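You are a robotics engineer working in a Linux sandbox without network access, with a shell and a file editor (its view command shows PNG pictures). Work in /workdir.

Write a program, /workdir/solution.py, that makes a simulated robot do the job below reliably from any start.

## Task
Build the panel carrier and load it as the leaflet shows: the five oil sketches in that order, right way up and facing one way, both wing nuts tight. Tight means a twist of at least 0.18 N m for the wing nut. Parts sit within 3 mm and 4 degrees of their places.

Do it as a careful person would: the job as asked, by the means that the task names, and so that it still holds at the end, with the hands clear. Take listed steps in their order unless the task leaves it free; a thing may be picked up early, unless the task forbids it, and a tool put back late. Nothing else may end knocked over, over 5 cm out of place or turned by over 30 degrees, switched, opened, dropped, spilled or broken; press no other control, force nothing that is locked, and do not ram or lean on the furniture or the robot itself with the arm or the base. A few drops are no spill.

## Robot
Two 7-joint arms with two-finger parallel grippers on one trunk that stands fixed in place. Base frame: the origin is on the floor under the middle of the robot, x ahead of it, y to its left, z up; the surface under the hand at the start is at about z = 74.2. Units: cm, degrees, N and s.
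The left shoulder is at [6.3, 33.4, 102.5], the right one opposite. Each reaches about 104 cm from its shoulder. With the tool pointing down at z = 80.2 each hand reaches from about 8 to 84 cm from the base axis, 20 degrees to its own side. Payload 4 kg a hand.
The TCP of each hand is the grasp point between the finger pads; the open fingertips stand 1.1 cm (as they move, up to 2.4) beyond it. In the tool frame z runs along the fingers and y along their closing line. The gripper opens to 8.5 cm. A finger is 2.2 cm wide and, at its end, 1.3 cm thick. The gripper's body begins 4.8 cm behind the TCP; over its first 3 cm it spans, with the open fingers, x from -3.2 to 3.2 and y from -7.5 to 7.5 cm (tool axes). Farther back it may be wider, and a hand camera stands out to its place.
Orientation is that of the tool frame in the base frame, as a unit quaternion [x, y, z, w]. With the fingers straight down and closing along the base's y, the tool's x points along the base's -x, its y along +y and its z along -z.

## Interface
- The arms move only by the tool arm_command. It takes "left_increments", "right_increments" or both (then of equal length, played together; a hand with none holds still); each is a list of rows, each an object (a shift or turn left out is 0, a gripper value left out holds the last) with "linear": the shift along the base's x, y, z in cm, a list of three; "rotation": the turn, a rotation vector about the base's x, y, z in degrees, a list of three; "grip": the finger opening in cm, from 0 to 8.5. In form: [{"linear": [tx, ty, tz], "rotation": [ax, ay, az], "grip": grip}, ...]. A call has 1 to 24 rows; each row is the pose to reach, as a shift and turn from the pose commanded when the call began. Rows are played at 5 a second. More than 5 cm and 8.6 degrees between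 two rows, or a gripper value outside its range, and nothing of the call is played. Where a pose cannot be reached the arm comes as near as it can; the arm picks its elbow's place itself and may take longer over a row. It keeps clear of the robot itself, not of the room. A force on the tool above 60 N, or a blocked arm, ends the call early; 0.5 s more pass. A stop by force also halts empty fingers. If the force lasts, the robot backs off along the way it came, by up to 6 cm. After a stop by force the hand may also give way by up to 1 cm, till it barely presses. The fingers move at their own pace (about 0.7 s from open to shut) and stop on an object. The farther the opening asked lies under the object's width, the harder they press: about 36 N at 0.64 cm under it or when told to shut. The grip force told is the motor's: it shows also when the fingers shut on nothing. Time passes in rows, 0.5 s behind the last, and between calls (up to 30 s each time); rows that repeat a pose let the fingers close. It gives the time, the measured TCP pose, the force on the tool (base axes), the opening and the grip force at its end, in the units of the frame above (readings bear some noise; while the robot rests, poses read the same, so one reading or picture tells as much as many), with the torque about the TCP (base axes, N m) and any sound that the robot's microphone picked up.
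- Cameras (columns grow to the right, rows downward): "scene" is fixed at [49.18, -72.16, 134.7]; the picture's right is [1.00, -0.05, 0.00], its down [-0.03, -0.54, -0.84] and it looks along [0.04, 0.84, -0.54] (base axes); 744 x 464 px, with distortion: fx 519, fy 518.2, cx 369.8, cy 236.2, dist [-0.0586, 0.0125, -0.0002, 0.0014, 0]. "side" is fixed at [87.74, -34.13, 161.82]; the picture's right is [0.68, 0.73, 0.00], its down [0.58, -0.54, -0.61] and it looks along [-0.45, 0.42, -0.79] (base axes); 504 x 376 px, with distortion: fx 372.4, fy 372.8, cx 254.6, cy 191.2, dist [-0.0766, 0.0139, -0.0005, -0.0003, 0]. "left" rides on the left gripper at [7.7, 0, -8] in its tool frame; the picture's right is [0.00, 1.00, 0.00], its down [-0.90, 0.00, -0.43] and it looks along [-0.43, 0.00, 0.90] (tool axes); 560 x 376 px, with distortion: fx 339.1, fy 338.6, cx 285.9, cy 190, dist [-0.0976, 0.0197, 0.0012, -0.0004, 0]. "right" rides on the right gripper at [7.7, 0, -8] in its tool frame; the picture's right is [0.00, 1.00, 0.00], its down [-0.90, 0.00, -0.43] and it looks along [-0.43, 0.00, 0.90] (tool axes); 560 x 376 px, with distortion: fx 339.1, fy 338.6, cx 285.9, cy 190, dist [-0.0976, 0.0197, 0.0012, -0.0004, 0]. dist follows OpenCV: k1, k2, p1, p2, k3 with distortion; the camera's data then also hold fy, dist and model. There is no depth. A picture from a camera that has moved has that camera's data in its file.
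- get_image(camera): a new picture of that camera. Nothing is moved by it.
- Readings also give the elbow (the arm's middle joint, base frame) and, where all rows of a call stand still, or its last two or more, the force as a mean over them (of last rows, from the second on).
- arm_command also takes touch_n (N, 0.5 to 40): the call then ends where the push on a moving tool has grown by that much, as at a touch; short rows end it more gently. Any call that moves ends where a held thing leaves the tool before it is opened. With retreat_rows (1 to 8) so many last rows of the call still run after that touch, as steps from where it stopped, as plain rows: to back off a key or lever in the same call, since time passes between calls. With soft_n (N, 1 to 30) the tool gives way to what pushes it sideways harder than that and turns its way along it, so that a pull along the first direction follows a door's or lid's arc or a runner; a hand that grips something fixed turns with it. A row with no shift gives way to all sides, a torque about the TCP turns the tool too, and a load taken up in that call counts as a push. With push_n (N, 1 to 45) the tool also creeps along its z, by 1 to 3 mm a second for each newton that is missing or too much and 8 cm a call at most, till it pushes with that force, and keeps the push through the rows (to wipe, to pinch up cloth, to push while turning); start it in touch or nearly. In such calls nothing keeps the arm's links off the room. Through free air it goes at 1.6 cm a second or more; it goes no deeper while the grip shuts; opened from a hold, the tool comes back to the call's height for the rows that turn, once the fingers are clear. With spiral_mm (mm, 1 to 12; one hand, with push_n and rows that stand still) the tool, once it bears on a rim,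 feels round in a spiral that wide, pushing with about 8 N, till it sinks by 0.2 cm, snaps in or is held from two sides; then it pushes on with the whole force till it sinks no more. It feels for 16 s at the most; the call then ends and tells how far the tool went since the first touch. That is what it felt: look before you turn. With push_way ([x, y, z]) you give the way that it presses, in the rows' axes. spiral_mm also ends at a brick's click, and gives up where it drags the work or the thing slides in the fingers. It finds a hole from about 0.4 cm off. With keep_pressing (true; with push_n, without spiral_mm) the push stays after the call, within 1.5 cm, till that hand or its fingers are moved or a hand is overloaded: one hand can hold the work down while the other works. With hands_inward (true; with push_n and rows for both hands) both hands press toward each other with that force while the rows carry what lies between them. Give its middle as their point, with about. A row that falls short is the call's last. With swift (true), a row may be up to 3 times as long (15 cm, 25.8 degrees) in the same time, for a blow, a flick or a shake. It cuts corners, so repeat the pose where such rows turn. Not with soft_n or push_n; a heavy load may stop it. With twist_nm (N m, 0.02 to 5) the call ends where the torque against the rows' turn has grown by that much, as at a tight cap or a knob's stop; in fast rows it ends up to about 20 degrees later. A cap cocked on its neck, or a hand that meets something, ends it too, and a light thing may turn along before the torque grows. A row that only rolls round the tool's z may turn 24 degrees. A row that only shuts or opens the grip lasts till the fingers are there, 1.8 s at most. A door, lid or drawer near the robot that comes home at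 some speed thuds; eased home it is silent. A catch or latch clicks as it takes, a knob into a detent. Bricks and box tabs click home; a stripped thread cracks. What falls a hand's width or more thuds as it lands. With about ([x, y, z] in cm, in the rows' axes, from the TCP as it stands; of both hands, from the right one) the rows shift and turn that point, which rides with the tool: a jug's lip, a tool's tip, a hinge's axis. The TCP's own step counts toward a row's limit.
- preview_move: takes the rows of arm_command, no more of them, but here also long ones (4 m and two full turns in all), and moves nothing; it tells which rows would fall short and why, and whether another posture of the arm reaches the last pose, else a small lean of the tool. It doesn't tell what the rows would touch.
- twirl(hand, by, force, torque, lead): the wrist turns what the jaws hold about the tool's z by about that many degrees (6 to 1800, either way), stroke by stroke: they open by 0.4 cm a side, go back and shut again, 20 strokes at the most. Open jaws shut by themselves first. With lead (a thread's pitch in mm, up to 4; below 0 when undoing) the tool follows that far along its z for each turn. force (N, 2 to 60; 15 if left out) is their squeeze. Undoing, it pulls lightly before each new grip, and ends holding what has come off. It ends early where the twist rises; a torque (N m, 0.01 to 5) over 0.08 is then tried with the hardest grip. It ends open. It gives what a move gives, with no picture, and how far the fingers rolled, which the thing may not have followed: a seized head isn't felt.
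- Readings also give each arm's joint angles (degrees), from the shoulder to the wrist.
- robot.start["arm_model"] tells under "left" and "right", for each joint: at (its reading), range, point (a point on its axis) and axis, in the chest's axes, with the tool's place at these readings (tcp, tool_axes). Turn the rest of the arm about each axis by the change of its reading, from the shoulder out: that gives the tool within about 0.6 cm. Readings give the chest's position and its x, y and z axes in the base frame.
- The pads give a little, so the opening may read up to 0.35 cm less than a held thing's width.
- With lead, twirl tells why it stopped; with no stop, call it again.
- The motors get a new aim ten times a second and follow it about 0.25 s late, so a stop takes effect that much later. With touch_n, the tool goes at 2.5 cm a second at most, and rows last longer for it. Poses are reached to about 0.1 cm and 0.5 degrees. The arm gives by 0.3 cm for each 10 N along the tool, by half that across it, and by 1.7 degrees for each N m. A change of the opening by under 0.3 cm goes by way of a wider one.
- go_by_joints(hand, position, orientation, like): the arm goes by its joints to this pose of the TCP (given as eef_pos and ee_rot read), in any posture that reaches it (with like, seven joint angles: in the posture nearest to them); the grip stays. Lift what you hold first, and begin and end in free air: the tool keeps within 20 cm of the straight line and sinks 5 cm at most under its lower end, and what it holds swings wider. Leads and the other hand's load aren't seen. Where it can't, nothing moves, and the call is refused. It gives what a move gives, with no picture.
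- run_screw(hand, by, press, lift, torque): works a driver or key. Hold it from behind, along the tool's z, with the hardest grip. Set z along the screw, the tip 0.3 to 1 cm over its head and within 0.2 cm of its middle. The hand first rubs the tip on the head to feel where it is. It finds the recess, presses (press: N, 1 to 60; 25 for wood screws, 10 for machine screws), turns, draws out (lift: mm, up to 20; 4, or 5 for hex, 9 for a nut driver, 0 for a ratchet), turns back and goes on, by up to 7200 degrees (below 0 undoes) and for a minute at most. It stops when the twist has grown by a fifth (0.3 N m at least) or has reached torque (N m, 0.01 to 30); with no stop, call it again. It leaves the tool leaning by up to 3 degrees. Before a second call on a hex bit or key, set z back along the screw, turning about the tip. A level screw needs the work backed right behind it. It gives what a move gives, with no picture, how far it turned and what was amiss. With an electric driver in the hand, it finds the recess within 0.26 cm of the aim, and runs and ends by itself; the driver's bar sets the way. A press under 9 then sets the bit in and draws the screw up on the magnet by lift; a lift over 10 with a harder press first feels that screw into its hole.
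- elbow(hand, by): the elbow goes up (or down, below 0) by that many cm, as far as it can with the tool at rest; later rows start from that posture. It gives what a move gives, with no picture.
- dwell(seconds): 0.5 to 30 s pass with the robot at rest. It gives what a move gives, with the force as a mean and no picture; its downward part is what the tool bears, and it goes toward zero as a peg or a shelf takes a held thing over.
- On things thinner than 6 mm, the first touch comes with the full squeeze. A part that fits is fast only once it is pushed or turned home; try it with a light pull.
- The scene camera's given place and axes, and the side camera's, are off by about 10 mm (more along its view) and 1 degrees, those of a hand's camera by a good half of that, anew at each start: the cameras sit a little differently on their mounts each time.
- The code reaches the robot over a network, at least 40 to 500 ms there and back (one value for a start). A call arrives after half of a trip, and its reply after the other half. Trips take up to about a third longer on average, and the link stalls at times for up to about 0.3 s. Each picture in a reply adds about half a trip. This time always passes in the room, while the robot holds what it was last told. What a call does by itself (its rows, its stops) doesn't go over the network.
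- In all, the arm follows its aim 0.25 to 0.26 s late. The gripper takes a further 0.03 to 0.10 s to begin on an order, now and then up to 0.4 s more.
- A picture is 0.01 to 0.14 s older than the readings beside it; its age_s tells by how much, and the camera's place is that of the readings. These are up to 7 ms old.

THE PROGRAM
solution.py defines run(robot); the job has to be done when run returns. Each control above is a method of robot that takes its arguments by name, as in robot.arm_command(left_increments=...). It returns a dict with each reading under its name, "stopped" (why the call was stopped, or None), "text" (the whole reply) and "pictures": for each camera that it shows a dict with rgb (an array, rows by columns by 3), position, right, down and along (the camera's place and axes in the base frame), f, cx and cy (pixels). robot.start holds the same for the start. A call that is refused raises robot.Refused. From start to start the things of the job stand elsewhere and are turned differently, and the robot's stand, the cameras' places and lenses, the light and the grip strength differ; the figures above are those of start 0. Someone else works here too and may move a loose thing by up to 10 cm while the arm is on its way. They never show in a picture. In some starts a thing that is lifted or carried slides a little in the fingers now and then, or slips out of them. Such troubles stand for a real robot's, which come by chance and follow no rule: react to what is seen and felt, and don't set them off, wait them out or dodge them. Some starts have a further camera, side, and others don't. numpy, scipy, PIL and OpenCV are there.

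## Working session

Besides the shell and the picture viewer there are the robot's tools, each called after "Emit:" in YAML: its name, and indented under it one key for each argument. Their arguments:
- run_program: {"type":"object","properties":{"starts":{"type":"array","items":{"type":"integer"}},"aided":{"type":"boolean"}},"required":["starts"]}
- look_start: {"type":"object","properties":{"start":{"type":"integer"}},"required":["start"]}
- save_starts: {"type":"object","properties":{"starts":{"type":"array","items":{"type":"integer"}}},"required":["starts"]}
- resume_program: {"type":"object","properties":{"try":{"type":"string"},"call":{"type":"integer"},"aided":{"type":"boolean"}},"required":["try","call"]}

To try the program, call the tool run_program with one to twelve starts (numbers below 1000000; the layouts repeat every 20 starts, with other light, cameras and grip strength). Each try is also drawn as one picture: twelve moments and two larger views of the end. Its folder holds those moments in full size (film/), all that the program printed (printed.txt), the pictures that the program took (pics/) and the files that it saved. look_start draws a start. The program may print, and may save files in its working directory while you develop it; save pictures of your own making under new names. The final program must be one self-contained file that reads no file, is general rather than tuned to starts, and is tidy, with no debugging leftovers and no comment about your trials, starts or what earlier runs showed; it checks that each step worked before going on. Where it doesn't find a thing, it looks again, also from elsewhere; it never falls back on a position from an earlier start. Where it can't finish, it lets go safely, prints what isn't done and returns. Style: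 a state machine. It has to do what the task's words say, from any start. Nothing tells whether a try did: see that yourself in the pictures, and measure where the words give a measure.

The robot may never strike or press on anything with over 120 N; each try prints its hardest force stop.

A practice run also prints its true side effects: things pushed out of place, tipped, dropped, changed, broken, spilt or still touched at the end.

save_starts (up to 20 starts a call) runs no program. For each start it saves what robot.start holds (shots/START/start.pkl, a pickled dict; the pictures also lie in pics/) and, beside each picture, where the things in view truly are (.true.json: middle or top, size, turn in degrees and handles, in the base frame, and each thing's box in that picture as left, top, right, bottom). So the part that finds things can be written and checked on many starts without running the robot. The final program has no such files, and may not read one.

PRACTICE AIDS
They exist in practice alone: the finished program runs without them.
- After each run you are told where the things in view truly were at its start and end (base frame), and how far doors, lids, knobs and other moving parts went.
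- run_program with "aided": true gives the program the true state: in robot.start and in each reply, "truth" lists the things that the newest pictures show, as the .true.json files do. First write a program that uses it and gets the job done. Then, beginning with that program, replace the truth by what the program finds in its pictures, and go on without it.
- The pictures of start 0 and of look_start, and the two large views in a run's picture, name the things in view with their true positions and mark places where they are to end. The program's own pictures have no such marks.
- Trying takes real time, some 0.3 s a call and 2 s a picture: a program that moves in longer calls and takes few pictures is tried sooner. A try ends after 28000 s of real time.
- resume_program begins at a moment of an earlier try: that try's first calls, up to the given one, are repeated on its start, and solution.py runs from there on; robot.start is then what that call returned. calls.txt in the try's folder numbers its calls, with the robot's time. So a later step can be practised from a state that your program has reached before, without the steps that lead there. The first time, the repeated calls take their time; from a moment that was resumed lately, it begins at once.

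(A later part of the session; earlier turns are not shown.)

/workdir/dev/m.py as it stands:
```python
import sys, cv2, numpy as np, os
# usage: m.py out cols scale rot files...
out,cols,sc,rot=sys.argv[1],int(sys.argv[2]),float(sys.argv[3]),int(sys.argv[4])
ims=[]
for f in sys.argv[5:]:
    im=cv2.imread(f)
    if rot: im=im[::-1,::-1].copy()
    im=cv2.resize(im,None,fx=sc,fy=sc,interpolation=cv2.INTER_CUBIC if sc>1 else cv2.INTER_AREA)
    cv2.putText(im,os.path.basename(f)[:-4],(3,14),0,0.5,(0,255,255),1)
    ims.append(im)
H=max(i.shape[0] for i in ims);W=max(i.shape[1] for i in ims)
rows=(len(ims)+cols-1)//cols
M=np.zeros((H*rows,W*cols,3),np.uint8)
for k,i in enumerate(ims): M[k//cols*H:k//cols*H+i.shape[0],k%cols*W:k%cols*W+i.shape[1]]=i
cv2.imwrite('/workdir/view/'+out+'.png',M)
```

View /workdir/view/a.png

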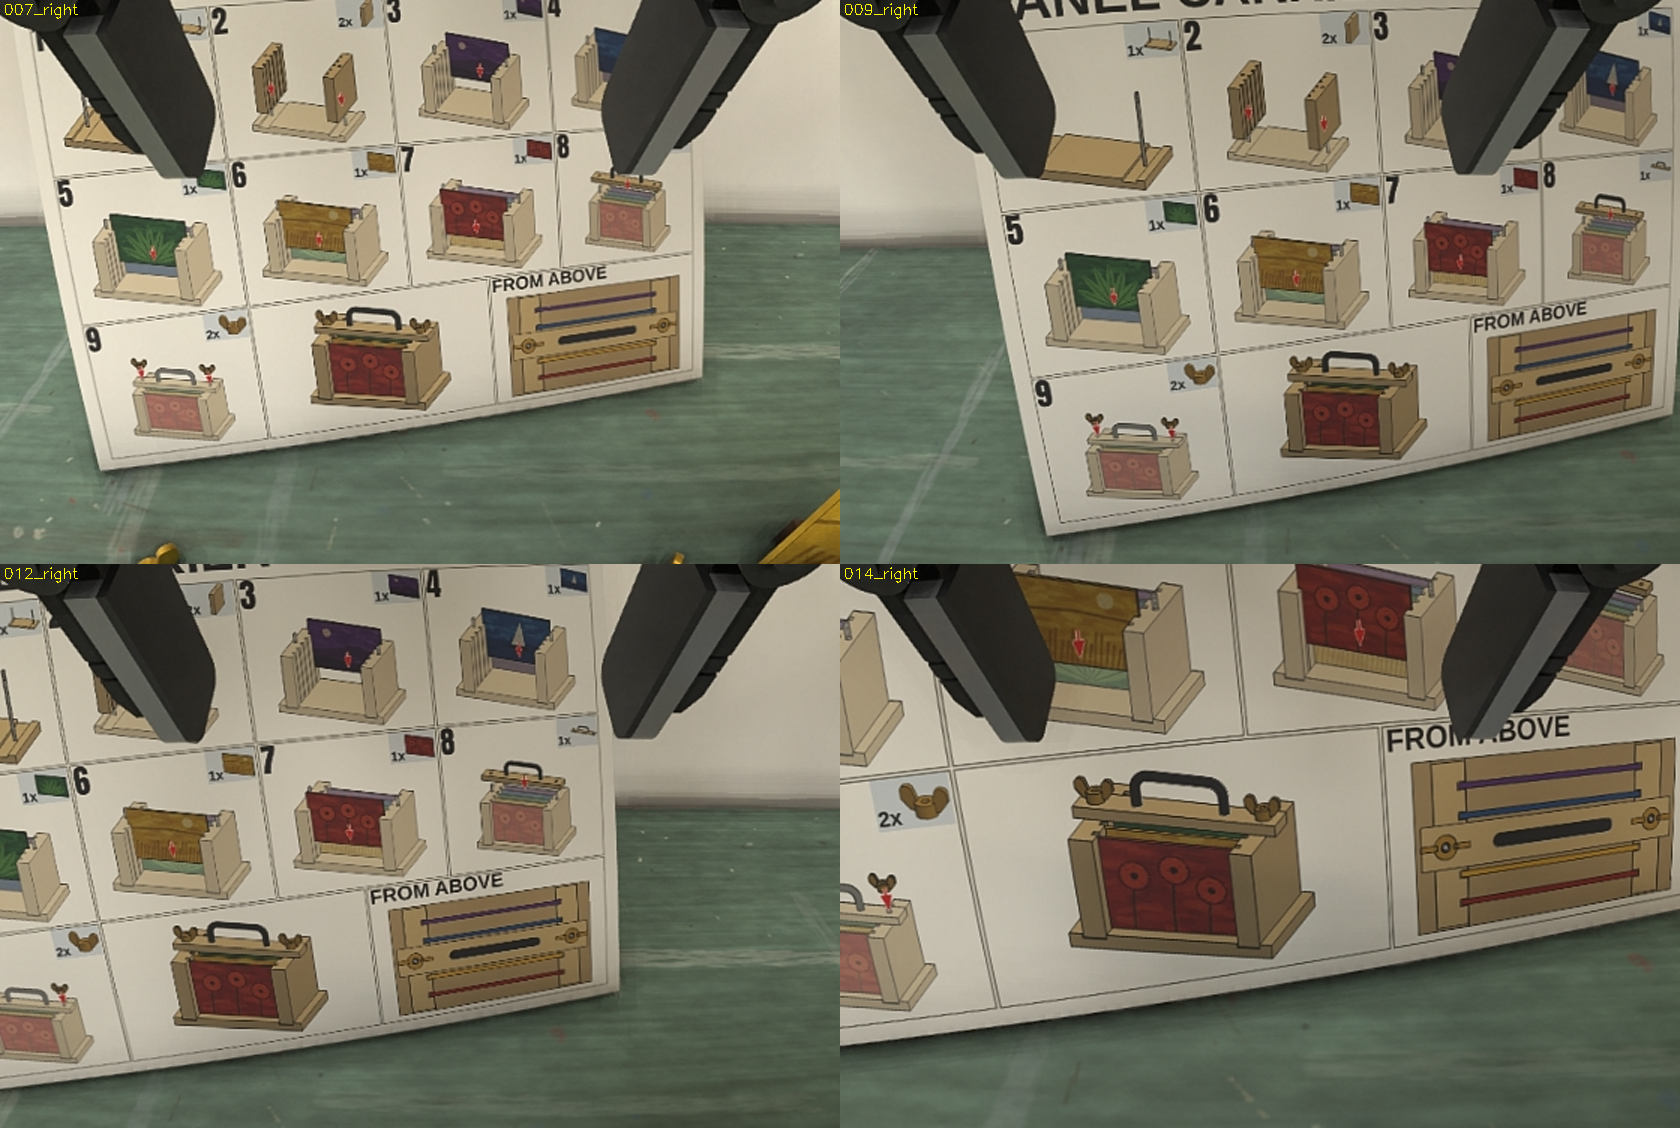

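View /workdir/view/b.png

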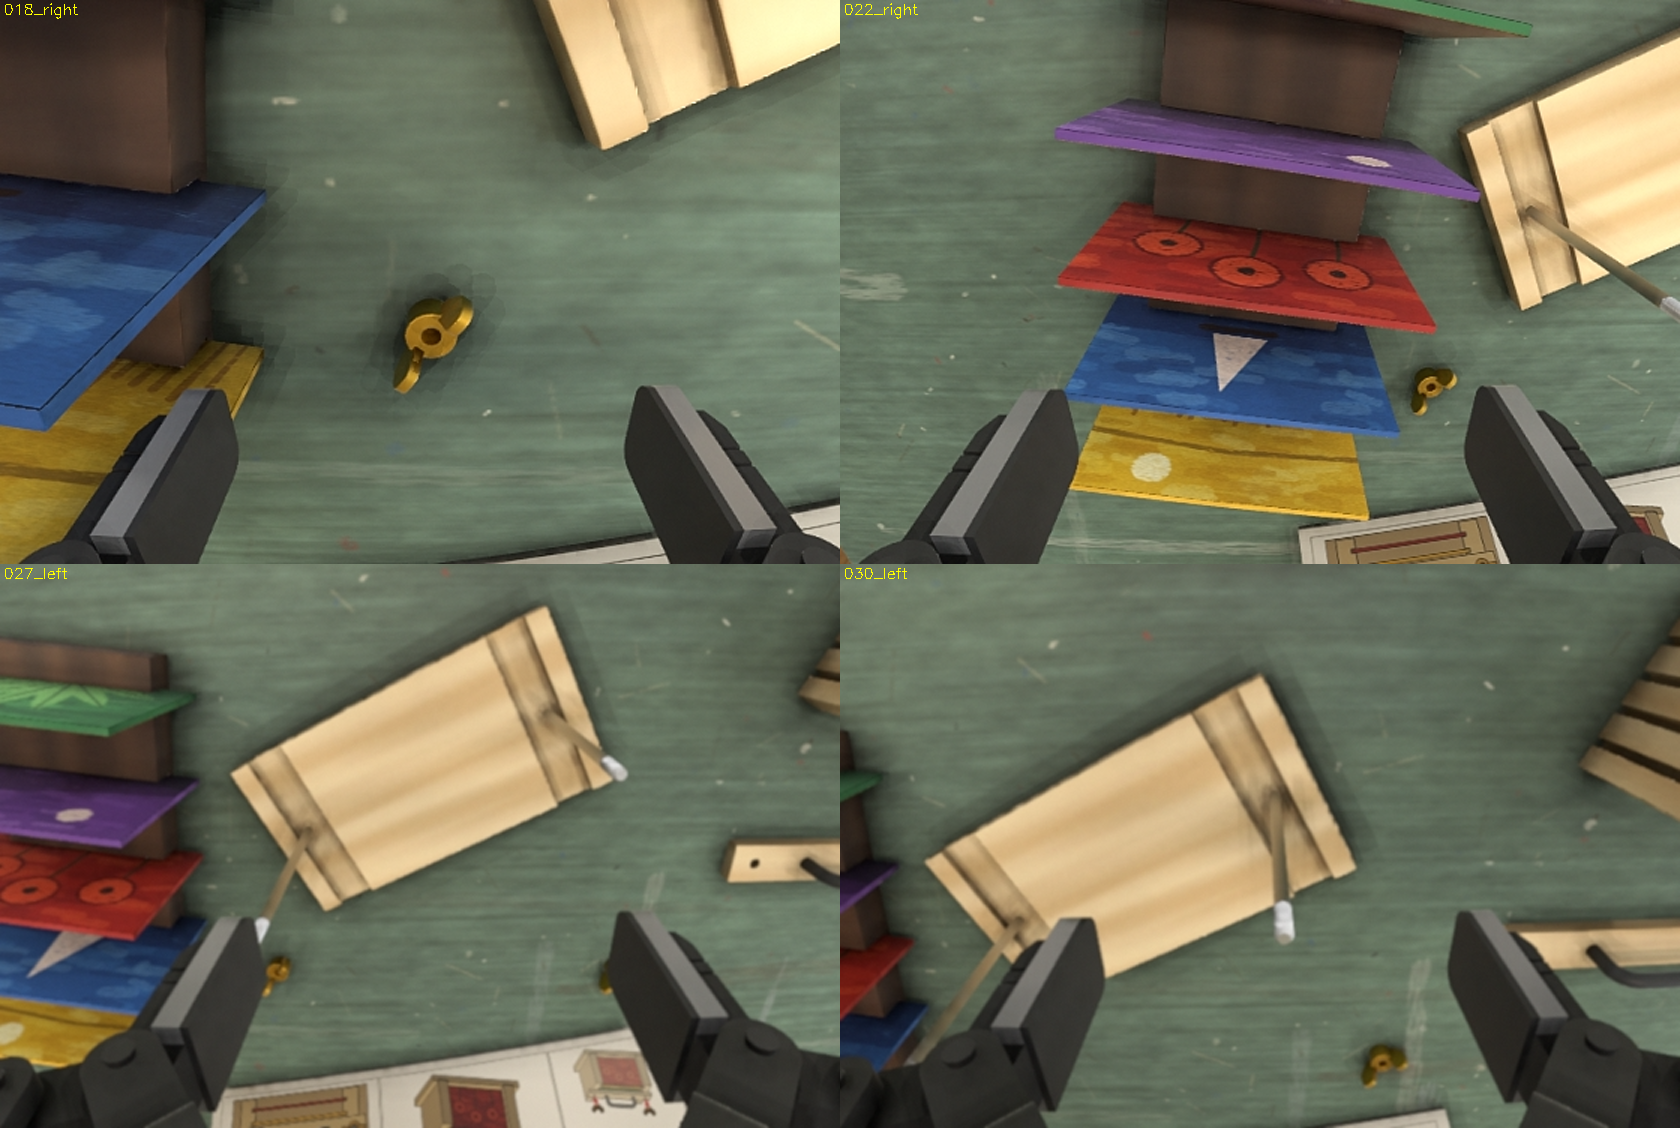

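View /workdir/view/c.png

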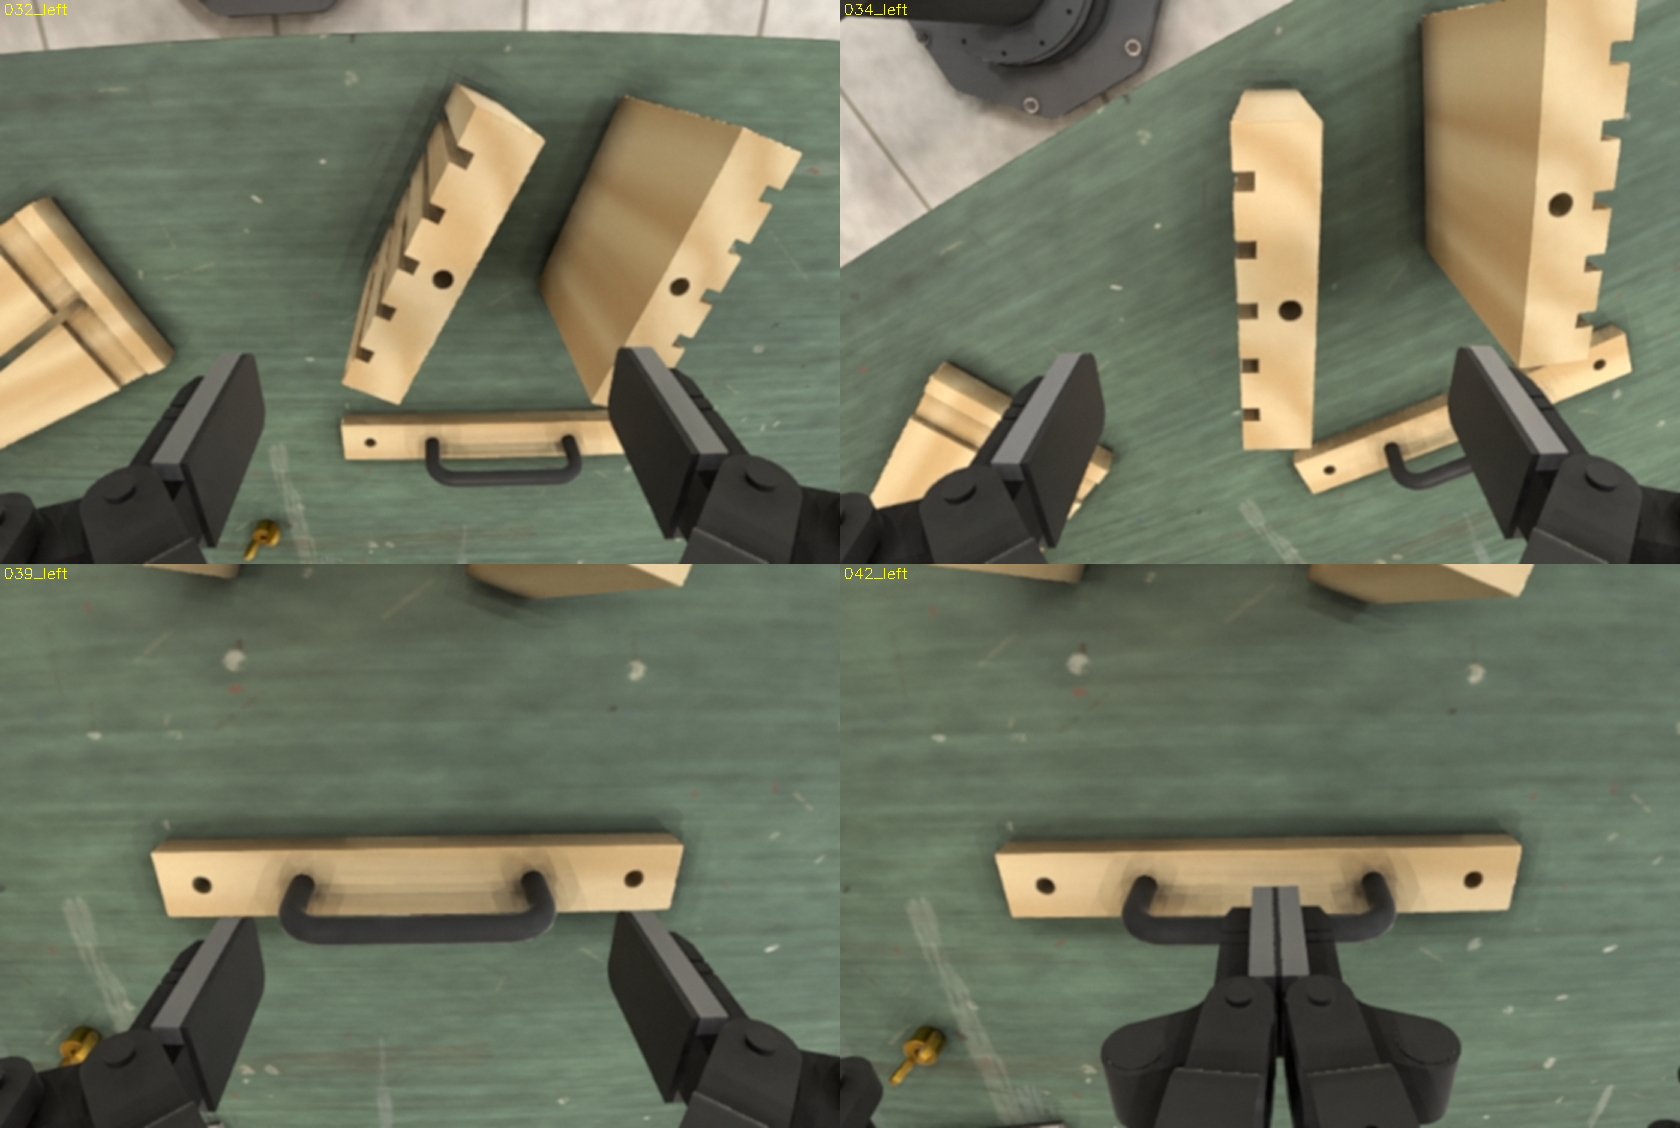

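```bash
cd /workdir; cat > solution.py <<'E'
import numpy as np, os, sys, pickle, time
from scipy.spatial.transform import Rotation as Rot
np.set_printoptions(precision=3,suppress=True,linewidth=200)
def down(yaw, pitch=0):
    return Rot.from_euler('z',yaw,degrees=True)*Rot.from_euler('y',-pitch,degrees=True)*Rot.from_quat([0,1,0,0])
def run(robot):
    st={'r':robot.start}
    cmd={h:[np.array(robot.start[h+'_eef_pos']),0.0,0.0] for h in ('left','right')}
    log=[]
    def err(hand,r):
        p,y,pt=cmd[hand]
        return np.array(r[hand+'_eef_pos'])-p, np.degrees((Rot.from_quat(r[hand+'_ee_rot'])*down(y,pt).inv()).as_rotvec())
    def move(hand,p,yaw,pitch=0,grip=None,settle=0,dw=0):
        p0,y0,t0=cmd[hand]
        d=np.array(p)-p0
        n=int(max(1,np.ceil(np.linalg.norm(d)/3),np.ceil(np.hypot(yaw-y0,pitch-t0)/8)))
        R0=down(y0,t0)
        rows=[{'linear':list(map(float,d*k/n)),'rotation':list(map(float,np.degrees((down(y0+(yaw-y0)*k/n,t0+(pitch-t0)*k/n)*R0.inv()).as_rotvec())))} for k in range(1,n+1)]
        rows+=[dict(rows[-1]) for _ in range(settle)]
        if grip is not None:
            for x in rows: x['grip']=grip
        r=robot.arm_command(**{hand+'_increments':rows}); st['r']=r
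        cmd[hand]=[np.array(p,float),yaw,pitch]
        print('moved',hand,n,np.round(p,2),yaw,pitch,*err(hand,r),r['stopped'],r['t'],r[hand+'_joint angles'],[l for l in r['text'].split('\n') if not l.startswith(('t:','left_','right_','chest'))])
        for k in range(dw):
            r=robot.dwell(seconds=0.5); print('    dwell',*err(hand,r))
        return r
    def pic(c):
        r=robot.get_image(camera=c); log.append((c,r['pictures'][c],st['r'])); return r
    print(robot.start['left_joint angles'],robot.start['right_joint angles'])
    move('right',[45,-45,112],0,dw=3)
    move('left',[45,10,115],0,dw=3); pic('left')
    s=1 if robot.start['left_joint angles'][6]<0 else -1
    for yaw,p,pt in [(60,[45,5,105],0),(120,[45,0,100],-15),(180,[45,0,105],0),(180,[45,0,115],-25),(240,[45,0,100],10),(300,[45,0,100],-10)]:
        move('left',p,-s*yaw*-1 if False else yaw*SG(robot,'left'),pt,dw=2); pic('left')
    p,y,pt=cmd['left']
    for d in [[.1,0,0],[.1,0,0],[.1,0,0],[-.1,0,0],[-.1,0,0],[-.1,0,0],[0,.05,0],[0,.05,0],[0,.05,0],[0,-.05,0],[0,-.05,0],[0,-.05,0],[0,0,-1],[0,0,-1],[0,0,1]]:
        p=p+d; move('left',p,y,pt,settle=2)
    for k in range(3):
        y+=0.3; move('left',p,y,pt,settle=2)
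    for k in range(3):
        y-=0.3; move('left',p,y,pt,settle=2)
    pickle.dump(log,open('log.pkl','wb'))
def SG(robot,h):
    m=robot.start['arm_model'][h]
    # yaw sign that brings joint 7 toward the middle
    return -np.sign(m['at'][6])*np.sign(m['axis'][6][2])
E
```

```text
(no output)
```

Emit:
run_program:
  starts: [1]

```text
start 1: the program ran to its end; ended at 79 s after 54 calls; force stops 0; side effects: none; picture: runs/003_start1/film.png
truly, at the start (base frame, cm): carrier base middle [45.4, -1.4, 81.3], turned -64.0 degrees; grooved end board middle [36.0, 27.0, 79.6], turned 64.0 degrees; grooved end board middle [36.7, 36.2, 79.6], turned -109.0 degrees; purple oil sketch middle [44.6, -23.6, 79.8], turned -99.0 degrees; blue oil sketch middle [55.7, -25.4, 79.8], turned -99.0 degrees; green oil sketch middle [39.1, -22.8, 79.8], turned -99.0 degrees; yellow oil sketch middle [61.2, -26.2, 79.8], turned -99.0 degrees; red oil sketch middle [50.2, -24.5, 79.8], turned -99.0 degrees; carrying handle middle [52.5, 31.5, 76.7], turned -90.0 degrees; wing nut middle [62.2, 14.0, 75.3], turned -51.0 degrees; wing nut middle [61.5, -13.1, 75.3], turned -37.0 degrees; slotted drying stand middle [50.2, -24.5, 75.4], turned -99.0 degrees; leaflet middle [81.7, 0.9, 87.5], turned -79.0 degrees
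truly, at the end (base frame, cm): carrier base middle [45.4, -1.4, 81.3], turned -64.0 degrees; grooved end board middle [36.0, 27.0, 79.6], turned 64.0 degrees; grooved end board middle [36.7, 36.2, 79.6], turned -109.0 degrees; purple oil sketch middle [44.6, -23.6, 79.8], turned -99.0 degrees; blue oil sketch middle [55.7, -25.4, 79.8], turned -99.0 degrees; green oil sketch middle [39.1, -22.8, 79.8], turned -99.0 degrees; yellow oil sketch middle [61.2, -26.2, 79.8], turned -99.0 degrees; red oil sketch middle [50.2, -24.5, 79.8], turned -99.0 degrees; carrying handle middle [52.5, 31.5, 76.7], turned -90.0 degrees; wing nut middle [62.2, 14.0, 75.3], turned -51.0 degrees; wing nut middle [61.5, -13.1, 75.3], turned -37.0 degrees; slotted drying stand middle [50.2, -24.5, 75.4], turned -99.0 degrees; leaflet middle [81.7, 0.9, 87.5], turned -79.0 degrees
 a turn about the tool's z of: [360.0, -50.0]"]
moved left 1 [ 45.    0.1 100. ] 300.0 -10 [-0.01  0.08 -0.14] [-0.253 -0.04  -0.223] None 62.5 [56.2, 38.0, 28.9, 65.1, -12.7, 89.5, -150.0] ["left joints allow a turn about the tool's z of: [360.0, -50.0]"]
moved left 1 [ 45.     0.05 100.  ] 300.0 -10 [-0.03 -0.02 -0.05] [-0.253 -0.04  -0.223] None 64.0 [56.2, 38.1, 28.9, 64.7, -12.7, 89.8, -150.1] ["left joints allow a turn about the tool's z of: [360.0, -50.0]"]
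moved left 1 [ 45.   0. 100.] 300.0 -10 [-0.03  0.03 -0.04] [-0.253 -0.04  -0.223] None 65.5 [56.2, 38.1, 28.9, 64.7, -12.7, 89.8, -150.1] ["left joints allow a turn about the tool's z of: [360.0, -50.0]"]
moved left 1 [45.  0. 99.] 300.0 -10 [-0.02  0.04 -0.08] [-0.253 -0.04  -0.223] None 67.0 [56.3, 38.4, 28.8, 66.0, -12.8, 88.2, -150.0] ["left joints allow a turn about the tool's z of: [360.0, -50.0]"]
moved left 1 [45.  0. 98.] 300.0 -10 [ 0.    0.09 -0.06] [-0.253 -0.04  -0.223] None 68.4 [56.4, 38.8, 28.7, 67.3, -13.0, 86.6, -149.8] ["left joints allow a turn about the tool's z of: [360.0, -50.0]"]
moved left 1 [45.  0. 99.] 300.0 -10 [-0.07  0.09 -0.03] [-0.253 -0.04  -0.223] None 69.9 [56.3, 38.3, 28.8, 66.2, -12.8, 88.1, -150.0] ["left joints allow a turn about the tool's z of: [360.0, -50.0]"]
moved left 1 [45.  0. 99.] 300.3 -10 [-0.07  0.09  0.07] [-0.237 -0.073 -0.113] None 71.4 [56.3, 38.3, 28.9, 66.0, -12.9, 88.4, -150.4] ["left joints allow a turn about the tool's z of: [360.0, -50.0]"]
moved left 1 [45.  0. 99.] 300.6 -10 [0.03 0.08 0.02] [-0.155 -0.012  0.102] None 72.9 [56.2, 38.5, 29.0, 65.8, -13.1, 88.5, -150.8] ["left joints allow a turn about the tool's z of: [360.0, -50.0]"]
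moved left 1 [45.  0. 99.] 300.90000000000003 -10 [0.03 0.08 0.01] [-0.155 -0.012 -0.198] None 74.4 [56.2, 38.5, 29.0, 65.8, -13.1, 88.5, -150.8] ["left joints allow a turn about the tool's z of: [360.0, -50.0]"]
moved left 1 [45.  0. 99.] 300.6 -10 [0.03 0.08 0.01] [-0.155 -0.012  0.102] None 75.9 [56.2, 38.5, 29.0, 65.8, -13.1, 88.5, -150.8] ["left joints allow a turn about the tool's z of: [360.0, -50.0]"]
moved left 1 [45.  0. 99.] 300.3 -10 [0.03 0.08 0.01] [-0.237 -0.073 -0.113] None 77.3 [56.2, 38.4, 28.9, 65.9, -12.9, 88.4, -150.4] ["left joints allow a turn about the tool's z of: [360.0, -50.0]"]
moved left 1 [45.  0. 99.] 300.0 -10 [0.03 0.08 0.01] [-0.237 -0.073  0.187] None 78.8 [56.2, 38.4, 28.9, 65.9, -12.9, 88.4, -150.4] ["left joints allow a turn about the tool's z of: [360.0, -50.0]"]
```

```bash
cd /workdir; cut -c1-190 runs/003_start1/printed.txt | head -42; python3 dev/m.py a 3 1 0 runs/003_start1/pics/0[0-9][1-9]_left.png runs/003_start1/pics/0[1-9]0_left.png
```

```text
[-6.8, 24.4, -32.9, 82.3, 13.3, 77.1, 153.2] [-12.7, 29.9, -49.1, 79.0, 22.4, 81.0, 144.0]
moved right 10 [ 45 -45 112] 0 0 [0.03 0.01 0.13] [ 0.    -0.115 -0.115] None 2.9 [-59.5, 24.5, -67.3, 76.4, 22.5, 93.3, 175.5] ["right joints allow a turn about the tool's z of: [360.0, -30
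    dwell [0.04 0.06 0.12] [0. 0. 0.]
    dwell [0.04 0.06 0.12] [0. 0. 0.]
    dwell [0.04 0.06 0.12] [0. 0. 0.]
moved left 6 [ 45  10 115] 0 0 [ 0.07  0.19 -0.11] [ 0.    -0.115  0.   ] None 9.0 [9.3, 22.9, -35.6, 63.0, 13.3, 97.8, 139.2] ["left joints allow a turn about the tool's z of: [40.0, -330.0
    dwell [ 0.1   0.22 -0.15] [-0.115  0.     0.   ]
    dwell [ 0.09  0.22 -0.14] [-0.115  0.     0.   ]
    dwell [ 0.09  0.22 -0.14] [-0.115  0.     0.   ]
moved left 8 [ 45   5 105] 60.0 0 [0.13 0.06 0.03] [ 0.214 -0.141  0.001] None 16.2 [21.4, 25.8, -22.9, 74.6, 10.0, 81.6, 76.3] ["left joints allow a turn about the tool's z of: [140.0, -310
    dwell [0.14 0.06 0.  ] [ 0.157 -0.042 -0.098]
    dwell [0.15 0.07 0.  ] [ 0.157 -0.042 -0.098]
moved left 8 [ 45   0 100] 120.0 -15 [ 0.   -0.04  0.05] [-0.09   0.064  0.182] None 21.9 [27.5, 21.0, -12.5, 91.8, -1.3, 53.6, 21.8] ["left joints allow a turn about the tool's z of: [210.0
    dwell [ 0.04 -0.04  0.03] [-0.064  0.049 -0.015]
    dwell [ 0.04 -0.04  0.03] [-0.064  0.049 -0.015]
moved left 8 [ 45   0 105] 180.0 0 [0.   0.02 0.01] [ 0.229  0.229 -0.115] None 27.6 [41.5, 28.3, 2.5, 68.2, -1.2, 83.7, -39.1] ["left joints allow a turn about the tool's z of: [250.0, -150
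    dwell [0.01 0.   0.07] [ 0.115  0.115 -0.229]
    dwell [0.01 0.   0.07] [ 0.115  0.115 -0.229]
moved left 4 [ 45   0 115] 180.0 -25 [0.07 0.06 0.02] [-0.112  0.178 -0.025] None 32.6 [54.9, 14.4, 4.8, 75.9, 18.4, 74.1, -53.1] ["left joints allow a turn about the tool's z of: [240.0, -1
    dwell [0.04 0.03 0.  ] [0.    0.042 0.   ]
    dwell [0.03 0.04 0.01] [0.    0.042 0.   ]
moved left 9 [ 45   0 100] 240.0 10 [ 0.01 -0.01  0.  ] [-0.002 -0.056  0.236] None 38.5 [40.4, 28.7, 10.3, 78.0, -15.5, 73.9, -87.2] ["left joints allow a turn about the tool's z of: [320.0
    dwell [-0.03 -0.    0.01] [ 0.043 -0.173 -0.014]
    dwell [-0.02 -0.    0.  ] [ 0.043 -0.173 -0.014]
moved left 8 [ 45   0 100] 300.0 -10 [ 0.08 -0.01  0.02] [-0.146 -0.102 -0.133] None 44.1 [56.2, 38.2, 28.9, 64.3, -12.8, 90.0, -150.3] ["left joints allow a turn about the tool's z of: [360
    dwell [ 0.06 -0.01 -0.01] [-0.253 -0.04  -0.223]
    dwell [ 0.06 -0.01 -0.02] [-0.253 -0.04  -0.223]
moved left 1 [ 45.1   0.  100. ] 300.0 -10 [-0.04 -0.02 -0.01] [-0.253 -0.04  -0.223] None 49.2 [56.1, 38.2, 28.9, 64.4, -12.8, 90.0, -150.1] ["left joints allow a turn about the tool's z of
moved left 1 [ 45.2   0.  100. ] 300.0 -10 [ 0.01  0.   -0.01] [-0.253 -0.04  -0.223] None 50.6 [56.0, 38.4, 28.9, 64.1, -12.8, 90.1, -150.0] ["left joints allow a turn about the tool's z of
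moved left 1 [ 45.3   0.  100. ] 300.0 -10 [ 0.04  0.01 -0.05] [-0.253 -0.04  -0.223] None 52.2 [55.8, 38.5, 28.8, 63.9, -12.8, 90.2, -149.9] ["left joints allow a turn about the tool's z of
moved left 1 [ 45.2   0.  100. ] 300.0 -10 [ 0.01 -0.   -0.02] [-0.253 -0.04  -0.223] None 53.7 [56.0, 38.4, 28.9, 64.1, -12.8, 90.1, -150.0] ["left joints allow a turn about the tool's z of
moved left 1 [ 45.1   0.  100. ] 300.0 -10 [ 0.04  0.05 -0.03] [-0.253 -0.04  -0.223] None 55.2 [56.0, 38.2, 28.9, 64.4, -12.7, 90.0, -150.0] ["left joints allow a turn about the tool's z of
moved left 1 [ 45.   0. 100.] 300.0 -10 [ 0.06 -0.01 -0.05] [-0.253 -0.04  -0.223] None 56.6 [56.1, 38.2, 28.9, 64.4, -12.8, 90.0, -150.1] ["left joints allow a turn about the tool's z of: [
moved left 1 [ 45.     0.05 100.  ] 300.0 -10 [-0.02  0.02 -0.05] [-0.253 -0.04  -0.223] None 58.1 [56.2, 38.1, 28.9, 64.7, -12.7, 89.8, -150.1] ["left joints allow a turn about the tool's z
moved left 1 [ 45.    0.1 100. ] 300.0 -10 [ 0.05  0.02 -0.05] [-0.253 -0.04  -0.223] None 59.6 [56.1, 38.1, 28.9, 64.7, -12.7, 89.8, -150.0] ["left joints allow a turn about the tool's z of
moved left 1 [ 45.     0.15 100.  ] 300.0 -10 [-0.01  0.04 -0.1 ] [-0.253 -0.04  -0.223] None 61.0 [56.2, 37.9, 28.9, 65.0, -12.7, 89.6, -150.0] ["left joints allow a turn about the tool's z
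moved left 1 [ 45.    0.1 100. ] 300.0 -10 [-0.01  0.08 -0.14] [-0.253 -0.04  -0.223] None 62.5 [56.2, 38.0, 28.9, 65.1, -12.7, 89.5, -150.0] ["left joints allow a turn about the tool's z of
moved left 1 [ 45.     0.05 100.  ] 300.0 -10 [-0.03 -0.02 -0.05] [-0.253 -0.04  -0.223] None 64.0 [56.2, 38.1, 28.9, 64.7, -12.7, 89.8, -150.1] ["left joints allow a turn about the tool's z
moved left 1 [ 45.   0. 100.] 300.0 -10 [-0.03  0.03 -0.04] [-0.253 -0.04  -0.223] None 65.5 [56.2, 38.1, 28.9, 64.7, -12.7, 89.8, -150.1] ["left joints allow a turn about the tool's z of: [
moved left 1 [45.  0. 99.] 300.0 -10 [-0.02  0.04 -0.08] [-0.253 -0.04  -0.223] None 67.0 [56.3, 38.4, 28.8, 66.0, -12.8, 88.2, -150.0] ["left joints allow a turn about the tool's z of: [360
moved left 1 [45.  0. 98.] 300.0 -10 [ 0.    0.09 -0.06] [-0.253 -0.04  -0.223] None 68.4 [56.4, 38.8, 28.7, 67.3, -13.0, 86.6, -149.8] ["left joints allow a turn about the tool's z of: [360
moved left 1 [45.  0. 99.] 300.0 -10 [-0.07  0.09 -0.03] [-0.253 -0.04  -0.223] None 69.9 [56.3, 38.3, 28.8, 66.2, -12.8, 88.1, -150.0] ["left joints allow a turn about the tool's z of: [360[ WARN:0@0.159] global loadsave.cpp:275 findDecoder imread_('runs/003_start1/pics/0[1-9]0_left.png'): can't open/read file: check file path/integrity
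Traceback (most recent call last):
  File "/workdir/dev/m.py", line 8, in <module>
    im=cv2.resize(im,None,fx=sc,fy=sc,interpolation=cv2.INTER_CUBIC if sc>1 else cv2.INTER_AREA)
cv2.error: OpenCV(4.12.0) /io/opencv/modules/imgproc/src/resize.cpp:4208: error: (-215:Assertion failed) !ssize.empty() in function 'resize'
```

View /workdir/view/a.png

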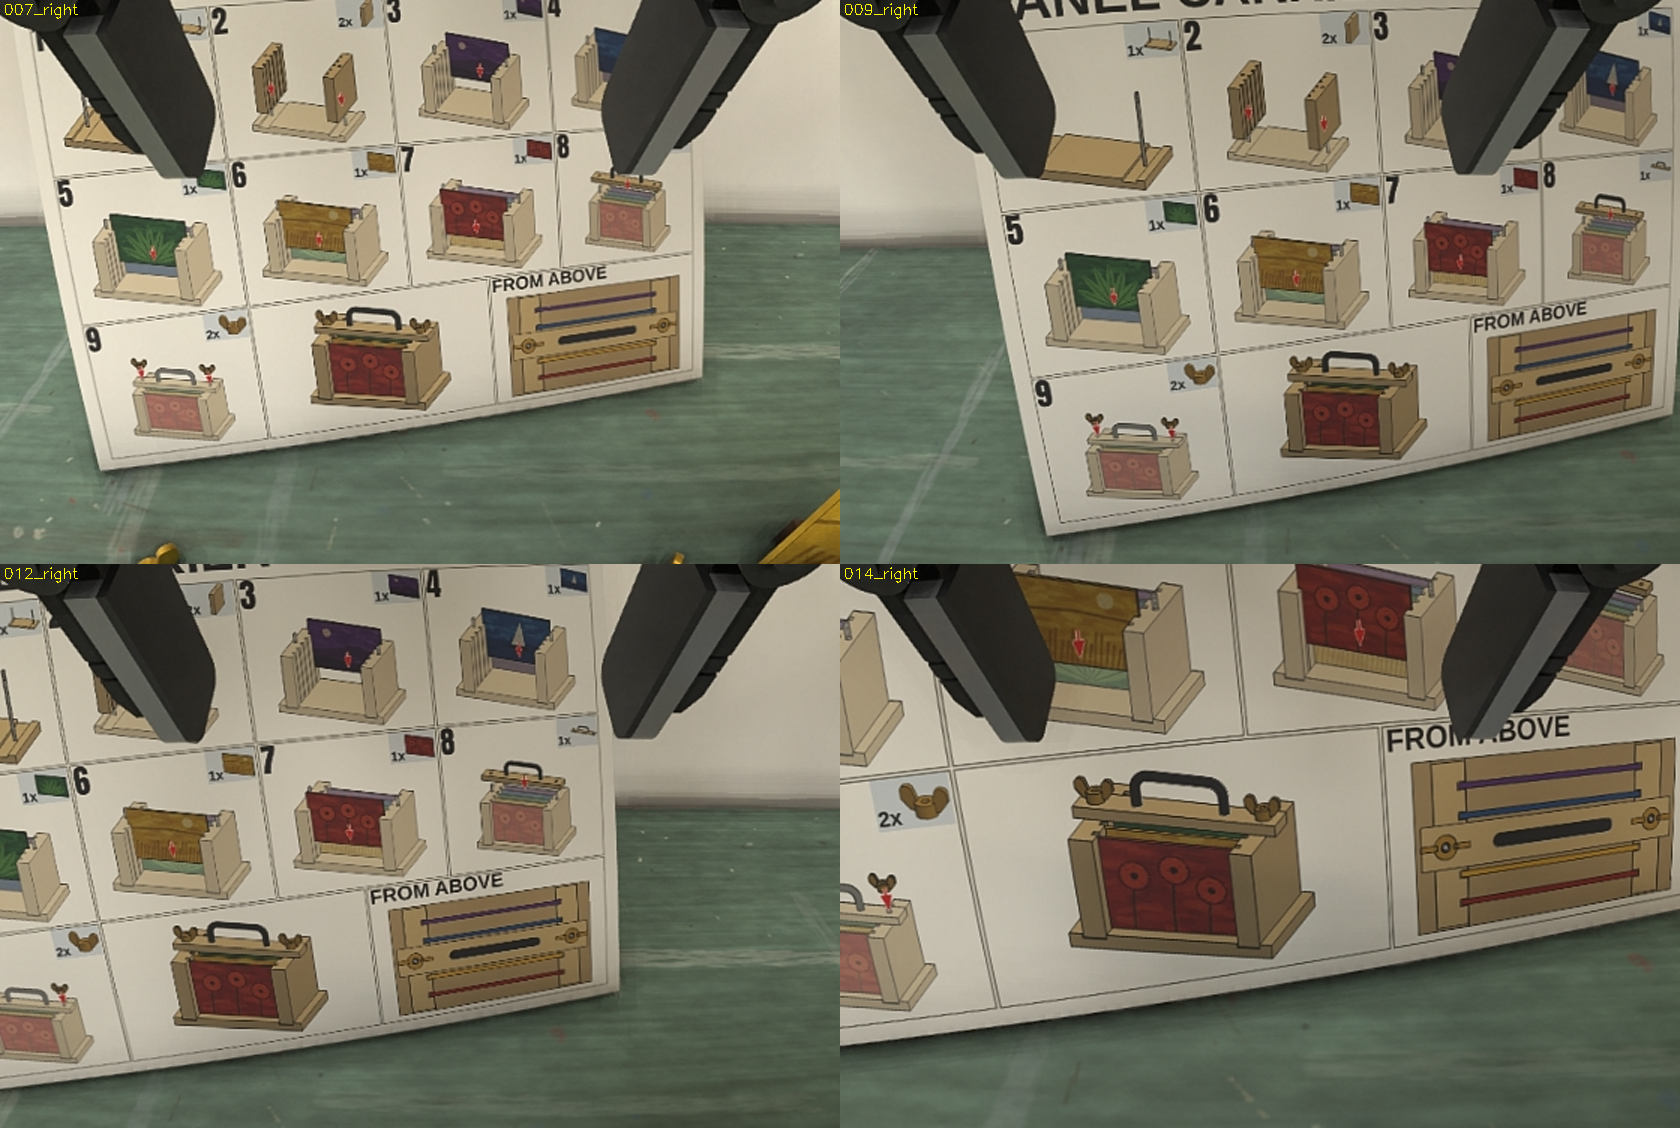

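```bash
cd /workdir; cat > dev/cal0.py <<'E'
import pickle, numpy as np, cv2, json, glob, sys, time
from scipy.spatial.transform import Rotation as Rot
from scipy.optimize import least_squares
np.set_printoptions(precision=3,suppress=True,linewidth=200)
def load(f):
    d=json.load(open(f[:-4]+'.json')); d['rgb']=cv2.imread(f)[...,::-1].copy(); return d
class Cam:
    def __init__(s,p):
        s.rgb=p['rgb']; R=np.array([p['right'],p['down'],p['along']],float).T
        u,_,v=np.linalg.svd(R); s.R0=u@v; s.p0=np.array(p['position'],float)
        s.K=np.array([[p['f'],0,p['cx']],[0,p['fy'],p['cy']],[0,0,1]]); s.d=np.array(p['dist'],float)
    def pose(s,c): return s.R0@Rot.from_rotvec(np.radians(c[3:6])).as_matrix(), s.p0+s.R0@c[:3]
    def proj(s,X,c):
        R,p=s.pose(c); Y=(X-p)@R; z=np.maximum(Y[...,2],1e-3); x=Y[...,0]/z; y=Y[...,1]/z
        r2=np.minimum(x*x+y*y,3); k1,k2,p1,p2,k3=s.d; g=1+k1*r2+k2*r2*r2
        return np.stack([s.K[0,0]*(x*g+2*p1*x*y+p2*(r2+2*x*x))+s.K[0,2]+s.off(c)[0], s.K[1,1]*(y*g+p1*(r2+2*y*y)+2*p2*x*y)+s.K[1,2]+s.off(c)[1]],-1)
    def off(s,c): return (0,0)
    def plane(s,uv,z,c):
        n=cv2.undistortPointsIter(uv.reshape(-1,1,2).astype(float),s.K,s.d,None,None,(3,30,1e-9))[:,0]
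        R,p=s.pose(c); d=np.c_[n,np.ones(len(n))]@R.T
        return p+d*((z-p[2])/d[:,2])[:,None]
RES=0.1
gx,gy=np.meshgrid(np.arange(20,85,RES),np.arange(-45,55,RES),indexing='ij')
def ortho(cam,c,z):
    uv=cam.proj(np.stack([gx,gy,0*gx+z],-1),c).astype(np.float32)
    im=cam.rgb.astype(np.float32)
    g=np.log(im.mean(2)+10)
    hsv=cv2.cvtColor(cv2.GaussianBlur(cam.rgb,(0,0),1.5),cv2.COLOR_RGB2HSV)
    m=((hsv[...,0]>38)&(hsv[...,0]<95)&(hsv[...,1]>25)&(hsv[...,1]<115)).astype(np.uint8)
    m=cv2.morphologyEx(m,cv2.MORPH_CLOSE,np.ones((9,9))); m=cv2.erode(m,np.ones((9,9)),borderValue=0)
    o=cv2.remap(g,uv,None,cv2.INTER_CUBIC); om=cv2.remap(m,uv,None,cv2.INTER_NEAREST).astype(np.float32)
    bl=lambda a,s: cv2.GaussianBlur(a*om,(0,0),s)/(cv2.GaussianBlur(om,(0,0),s)+1e-6)
    return (bl(o,1.0)-bl(o,4))*om, om
def match(O,rad,W=20):
    out=[]
    for i in range(len(O)):
        for j in range(i+1,len(O)):
            a,am=O[i]; b,bm=O[j]
            ok=cv2.erode(am*bm,np.ones((2*W+1,2*W+1)),borderValue=0)
            e=cv2.cornerMinEigenVal(a,W,3)*ok
            pts=[]
            for r in range(W+rad,a.shape[0]-W-rad-40,40):
                for q in range(W+rad,a.shape[1]-W-rad-40,40):
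                    blk=e[r:r+40,q:q+40]
                    if blk.max()>0:
                        k=np.unravel_index(blk.argmax(),blk.shape); pts.append((blk.max(),r+k[0],q+k[1]))
            for _,r,q in sorted(pts)[::-1][:40]:
                s=cv2.matchTemplate(b[r-W-rad:r+W+rad+1,q-W-rad:q+W+rad+1],a[r-W:r+W+1,q-W:q+W+1],cv2.TM_CCOEFF_NORMED)
                k=np.unravel_index(s.argmax(),s.shape)
                if s.max()<0.7 or min(k)==0 or max(k)==2*rad: continue
                n=s[k[0]-1:k[0]+2,k[1]-1:k[1]+2]
                g=np.array([n[2,1]-n[0,1],n[1,2]-n[1,0]])/2
                H=np.array([[n[2,1]+n[0,1]-2*n[1,1],(n[2,2]+n[0,0]-n[0,2]-n[2,0])/4],[0,n[1,2]+n[1,0]-2*n[1,1]]]);H[1,0]=H[0,1]
                d=np.array(k)-rad-np.linalg.solve(H,g)
                out.append((i,j,20+RES*r,-45+RES*q,20+RES*(r+d[0]),-45+RES*(q+d[1]),s.max()))
    return np.array(out)
if __name__=='__main__':
    files=sys.argv[1:]
    C=[Cam(load(f)) for f in files]
    x=np.r_[np.zeros(6),74.2]
    for rad in (20,5,3):
        t=time.time()
        O=[ortho(c,x[:6],x[6]) for c in C]
        M=match(O,rad); I=M[:,0].astype(int);J=M[:,1].astype(int)
        ua=np.zeros((len(M),2));ub=ua.copy()
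        for k,c in enumerate(C):
            ua[I==k]=c.proj(np.c_[M[I==k,2:4],0*M[I==k,0]+x[6]],x); ub[J==k]=c.proj(np.c_[M[J==k,4:6],0*M[J==k,0]+x[6]],x)
        def res(x):
            r=np.zeros((len(M),2))
            for k,c in enumerate(C):
                if (I==k).any(): r[I==k]+=c.plane(ua[I==k],x[6],x)[:,:2]
                if (J==k).any(): r[J==k]-=c.plane(ub[J==k],x[6],x)[:,:2]
            return r.ravel()
        for fs in (0.3,0.03):
            s=least_squares(res,x,loss='cauchy',f_scale=fs); x=s.x
        r=res(x).reshape(-1,2)
        print(rad,len(M),x,'med',np.median(np.abs(r)),time.time()-t)
    for i in range(len(C)):
        print(i,[f"{(m:=((I==i)&(J==j))).sum()}:{np.round(np.median(r[m],0)*10,2) if m.any() else ''}" for j in range(i+1,len(C))])
    cv2.imwrite('/workdir/view/o.png',np.vstack([np.hstack([np.clip(128+o[0]*1500,0,255) for o in O[k:k+2]]) for k in (0,2)]))
E
python3 dev/cal0.py $(ls runs/003_start1/pics/*_left.png); python3 dev/cal0.py $(ls runs/002_start1/pics/*_left.png)
```

```text
20 846 [-0.186  0.85  -0.656 -0.169  0.218  0.955 74.245] med 0.015300044686757275 7.150693416595459
5 879 [-0.185  0.854 -0.652 -0.163  0.217  0.951 74.252] med 0.014019469168790266 4.146381855010986
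3 879 [-0.187  0.853 -0.653 -0.166  0.217  0.954 74.251] med 0.014168545851935832 3.9103429317474365
0 ['40:[-0.06  0.27]', '40:[-0.08  0.33]', '40:[ 0.24 -0.03]', '18:[-0.13  0.41]', '40:[-0.15  0.21]', '9:[ 0.   -0.11]', '38:[-0.08  0.03]']
1 ['40:[-0.03  0.02]', '40:[ 0.27 -0.32]', '25:[-0.18  0.03]', '40:[-0.05 -0.11]', '13:[ 0.12 -0.38]', '40:[-0.  -0.2]']
2 ['40:[ 0.27 -0.13]', '28:[-0.09 -0.04]', '40:[-0.08  0.02]', '11:[-0.04  0.3 ]', '38:[ 0.03 -0.11]']
3 ['34:[-0.11  0.15]', '38:[-0.34  0.12]', '21:[-0.01  0.13]', '40:[-0.11  0.14]']
4 ['34:[-0.13 -0.13]', '19:[ 0.14 -0.01]', '22:[0.11 0.03]']
5 ['29:[0.14 0.09]', '39:[0.09 0.01]']
6 ['23:[-0.05  0.12]']
7 []
20 1114 [-0.199 -1.728  4.931 -0.055  0.279  0.982 68.057] med 0.014097302943032908 6.617244482040405
5 1288 [-0.197 -1.712  4.942 -0.051  0.278  0.986 68.056] med 0.013566969311021637 5.328507423400879
3 1275 [-0.197 -1.633  4.767 -0.051  0.28   0.985 68.246] med 0.013000898017100582 4.697798252105713
0 ['40:[-0.05 -0.15]', '40:[-0.08 -0.24]', '40:[-0.16 -0.24]', '30:[-0.07 -0.18]', '24:[-0.08 -0.24]', '40:[-0.2  -0.46]', '36:[-0.22 -0.22]', '36:[-0.11 -0.32]', '40:[-0.08 -0.21]']
1 ['40:[-0.04 -0.06]', '39:[-0.13 -0.  ]', '28:[ 0.05 -0.02]', '24:[ 0.01 -0.02]', '40:[-0.13 -0.27]', '38:[-0.09 -0.05]', '36:[-0.   -0.15]', '40:[ 0.   -0.11]']
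2 ['40:[-0.03  0.02]', '18:[0.23 0.07]', '20:[0.03 0.09]', '34:[-0.05 -0.21]', '15:[-0.12  0.  ]', '12:[ 0.02 -0.06]', '40:[-0.01 -0.11]']
3 ['18:[0.08 0.06]', '23:[0.03 0.01]', '25:[-0.03 -0.17]', '9:[-0.22  0.1 ]', '10:[-0.05  0.04]', '37:[-0.04 -0.1 ]']
4 ['22:[-0.05 -0.06]', '23:[-0.1  -0.19]', '15:[0.02 0.11]', '12:[-0.09 -0.16]', '26:[-0.12 -0.04]']
5 ['21:[-0.05 -0.25]', '10:[-0.07 -0.05]', '12:[ 0.08 -0.14]', '22:[-0.07 -0.06]']
6 ['39:[-0.03  0.24]', '30:[0.06 0.2 ]', '40:[0.03 0.19]']
7 ['24:[ 0.13 -0.06]', '32:[ 0.11 -0.03]']
8 ['35:[-0.02  0.09]']
9 [][ WARN:0@16.914] global loadsave.cpp:1063 imwrite_ Unsupported depth image for selected encoder is fallbacked to CV_8U.
[ WARN:0@17.092] global loadsave.cpp:1063 imwrite_ Unsupported depth image for selected encoder is fallbacked to CV_8U.
```

```bash
cd /workdir; cat > dev/meas0.py <<'E'
import sys; sys.path.insert(0,'dev')
from cal0 import *
c=np.array([-0.187,0.853,-0.653,-0.166,0.217,0.954])
def rect(f,cx,cy,yaw,z,L,W,res=0.02):
    cam=Cam(load(f)); u,v=np.meshgrid(np.arange(-L,L,res),np.arange(W,-W,-res))
    a=np.radians(yaw); X=np.stack([cx+u*np.cos(a)-v*np.sin(a),cy+u*np.sin(a)+v*np.cos(a),0*u+z],-1)
    o=cv2.remap(cam.rgb,cam.proj(X,c).astype(np.float32),None,cv2.INTER_CUBIC)
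    for k in range(-int(L),int(L)+1):
        x=int((k+L)/res); o[::6,min(x,o.shape[1]-1)]=(0,0,255); cv2.putText(o,str(k),(x,12),0,0.4,(255,255,255))
    for k in range(-int(W),int(W)+1):
        y=int((W-k)/res); o[min(y,o.shape[0]-1),::6]=(0,0,255); cv2.putText(o,str(k),(0,y),0,0.4,(255,255,255))
    return o[...,::-1]
P='runs/002_start1/pics/'
cv2.imwrite('view/a.png',np.vstack([rect(P+'027_left.png',45.4,-1.4,-64,75.7,12,6.5),rect(P+'039_left.png',52.5,31.5,-90,75.3,12,2.5),rect(P+'034_left.png',36,27,154,85.1,6,2,0.01)]))
E
python3 dev/meas0.py
```

```text
(no output)
```

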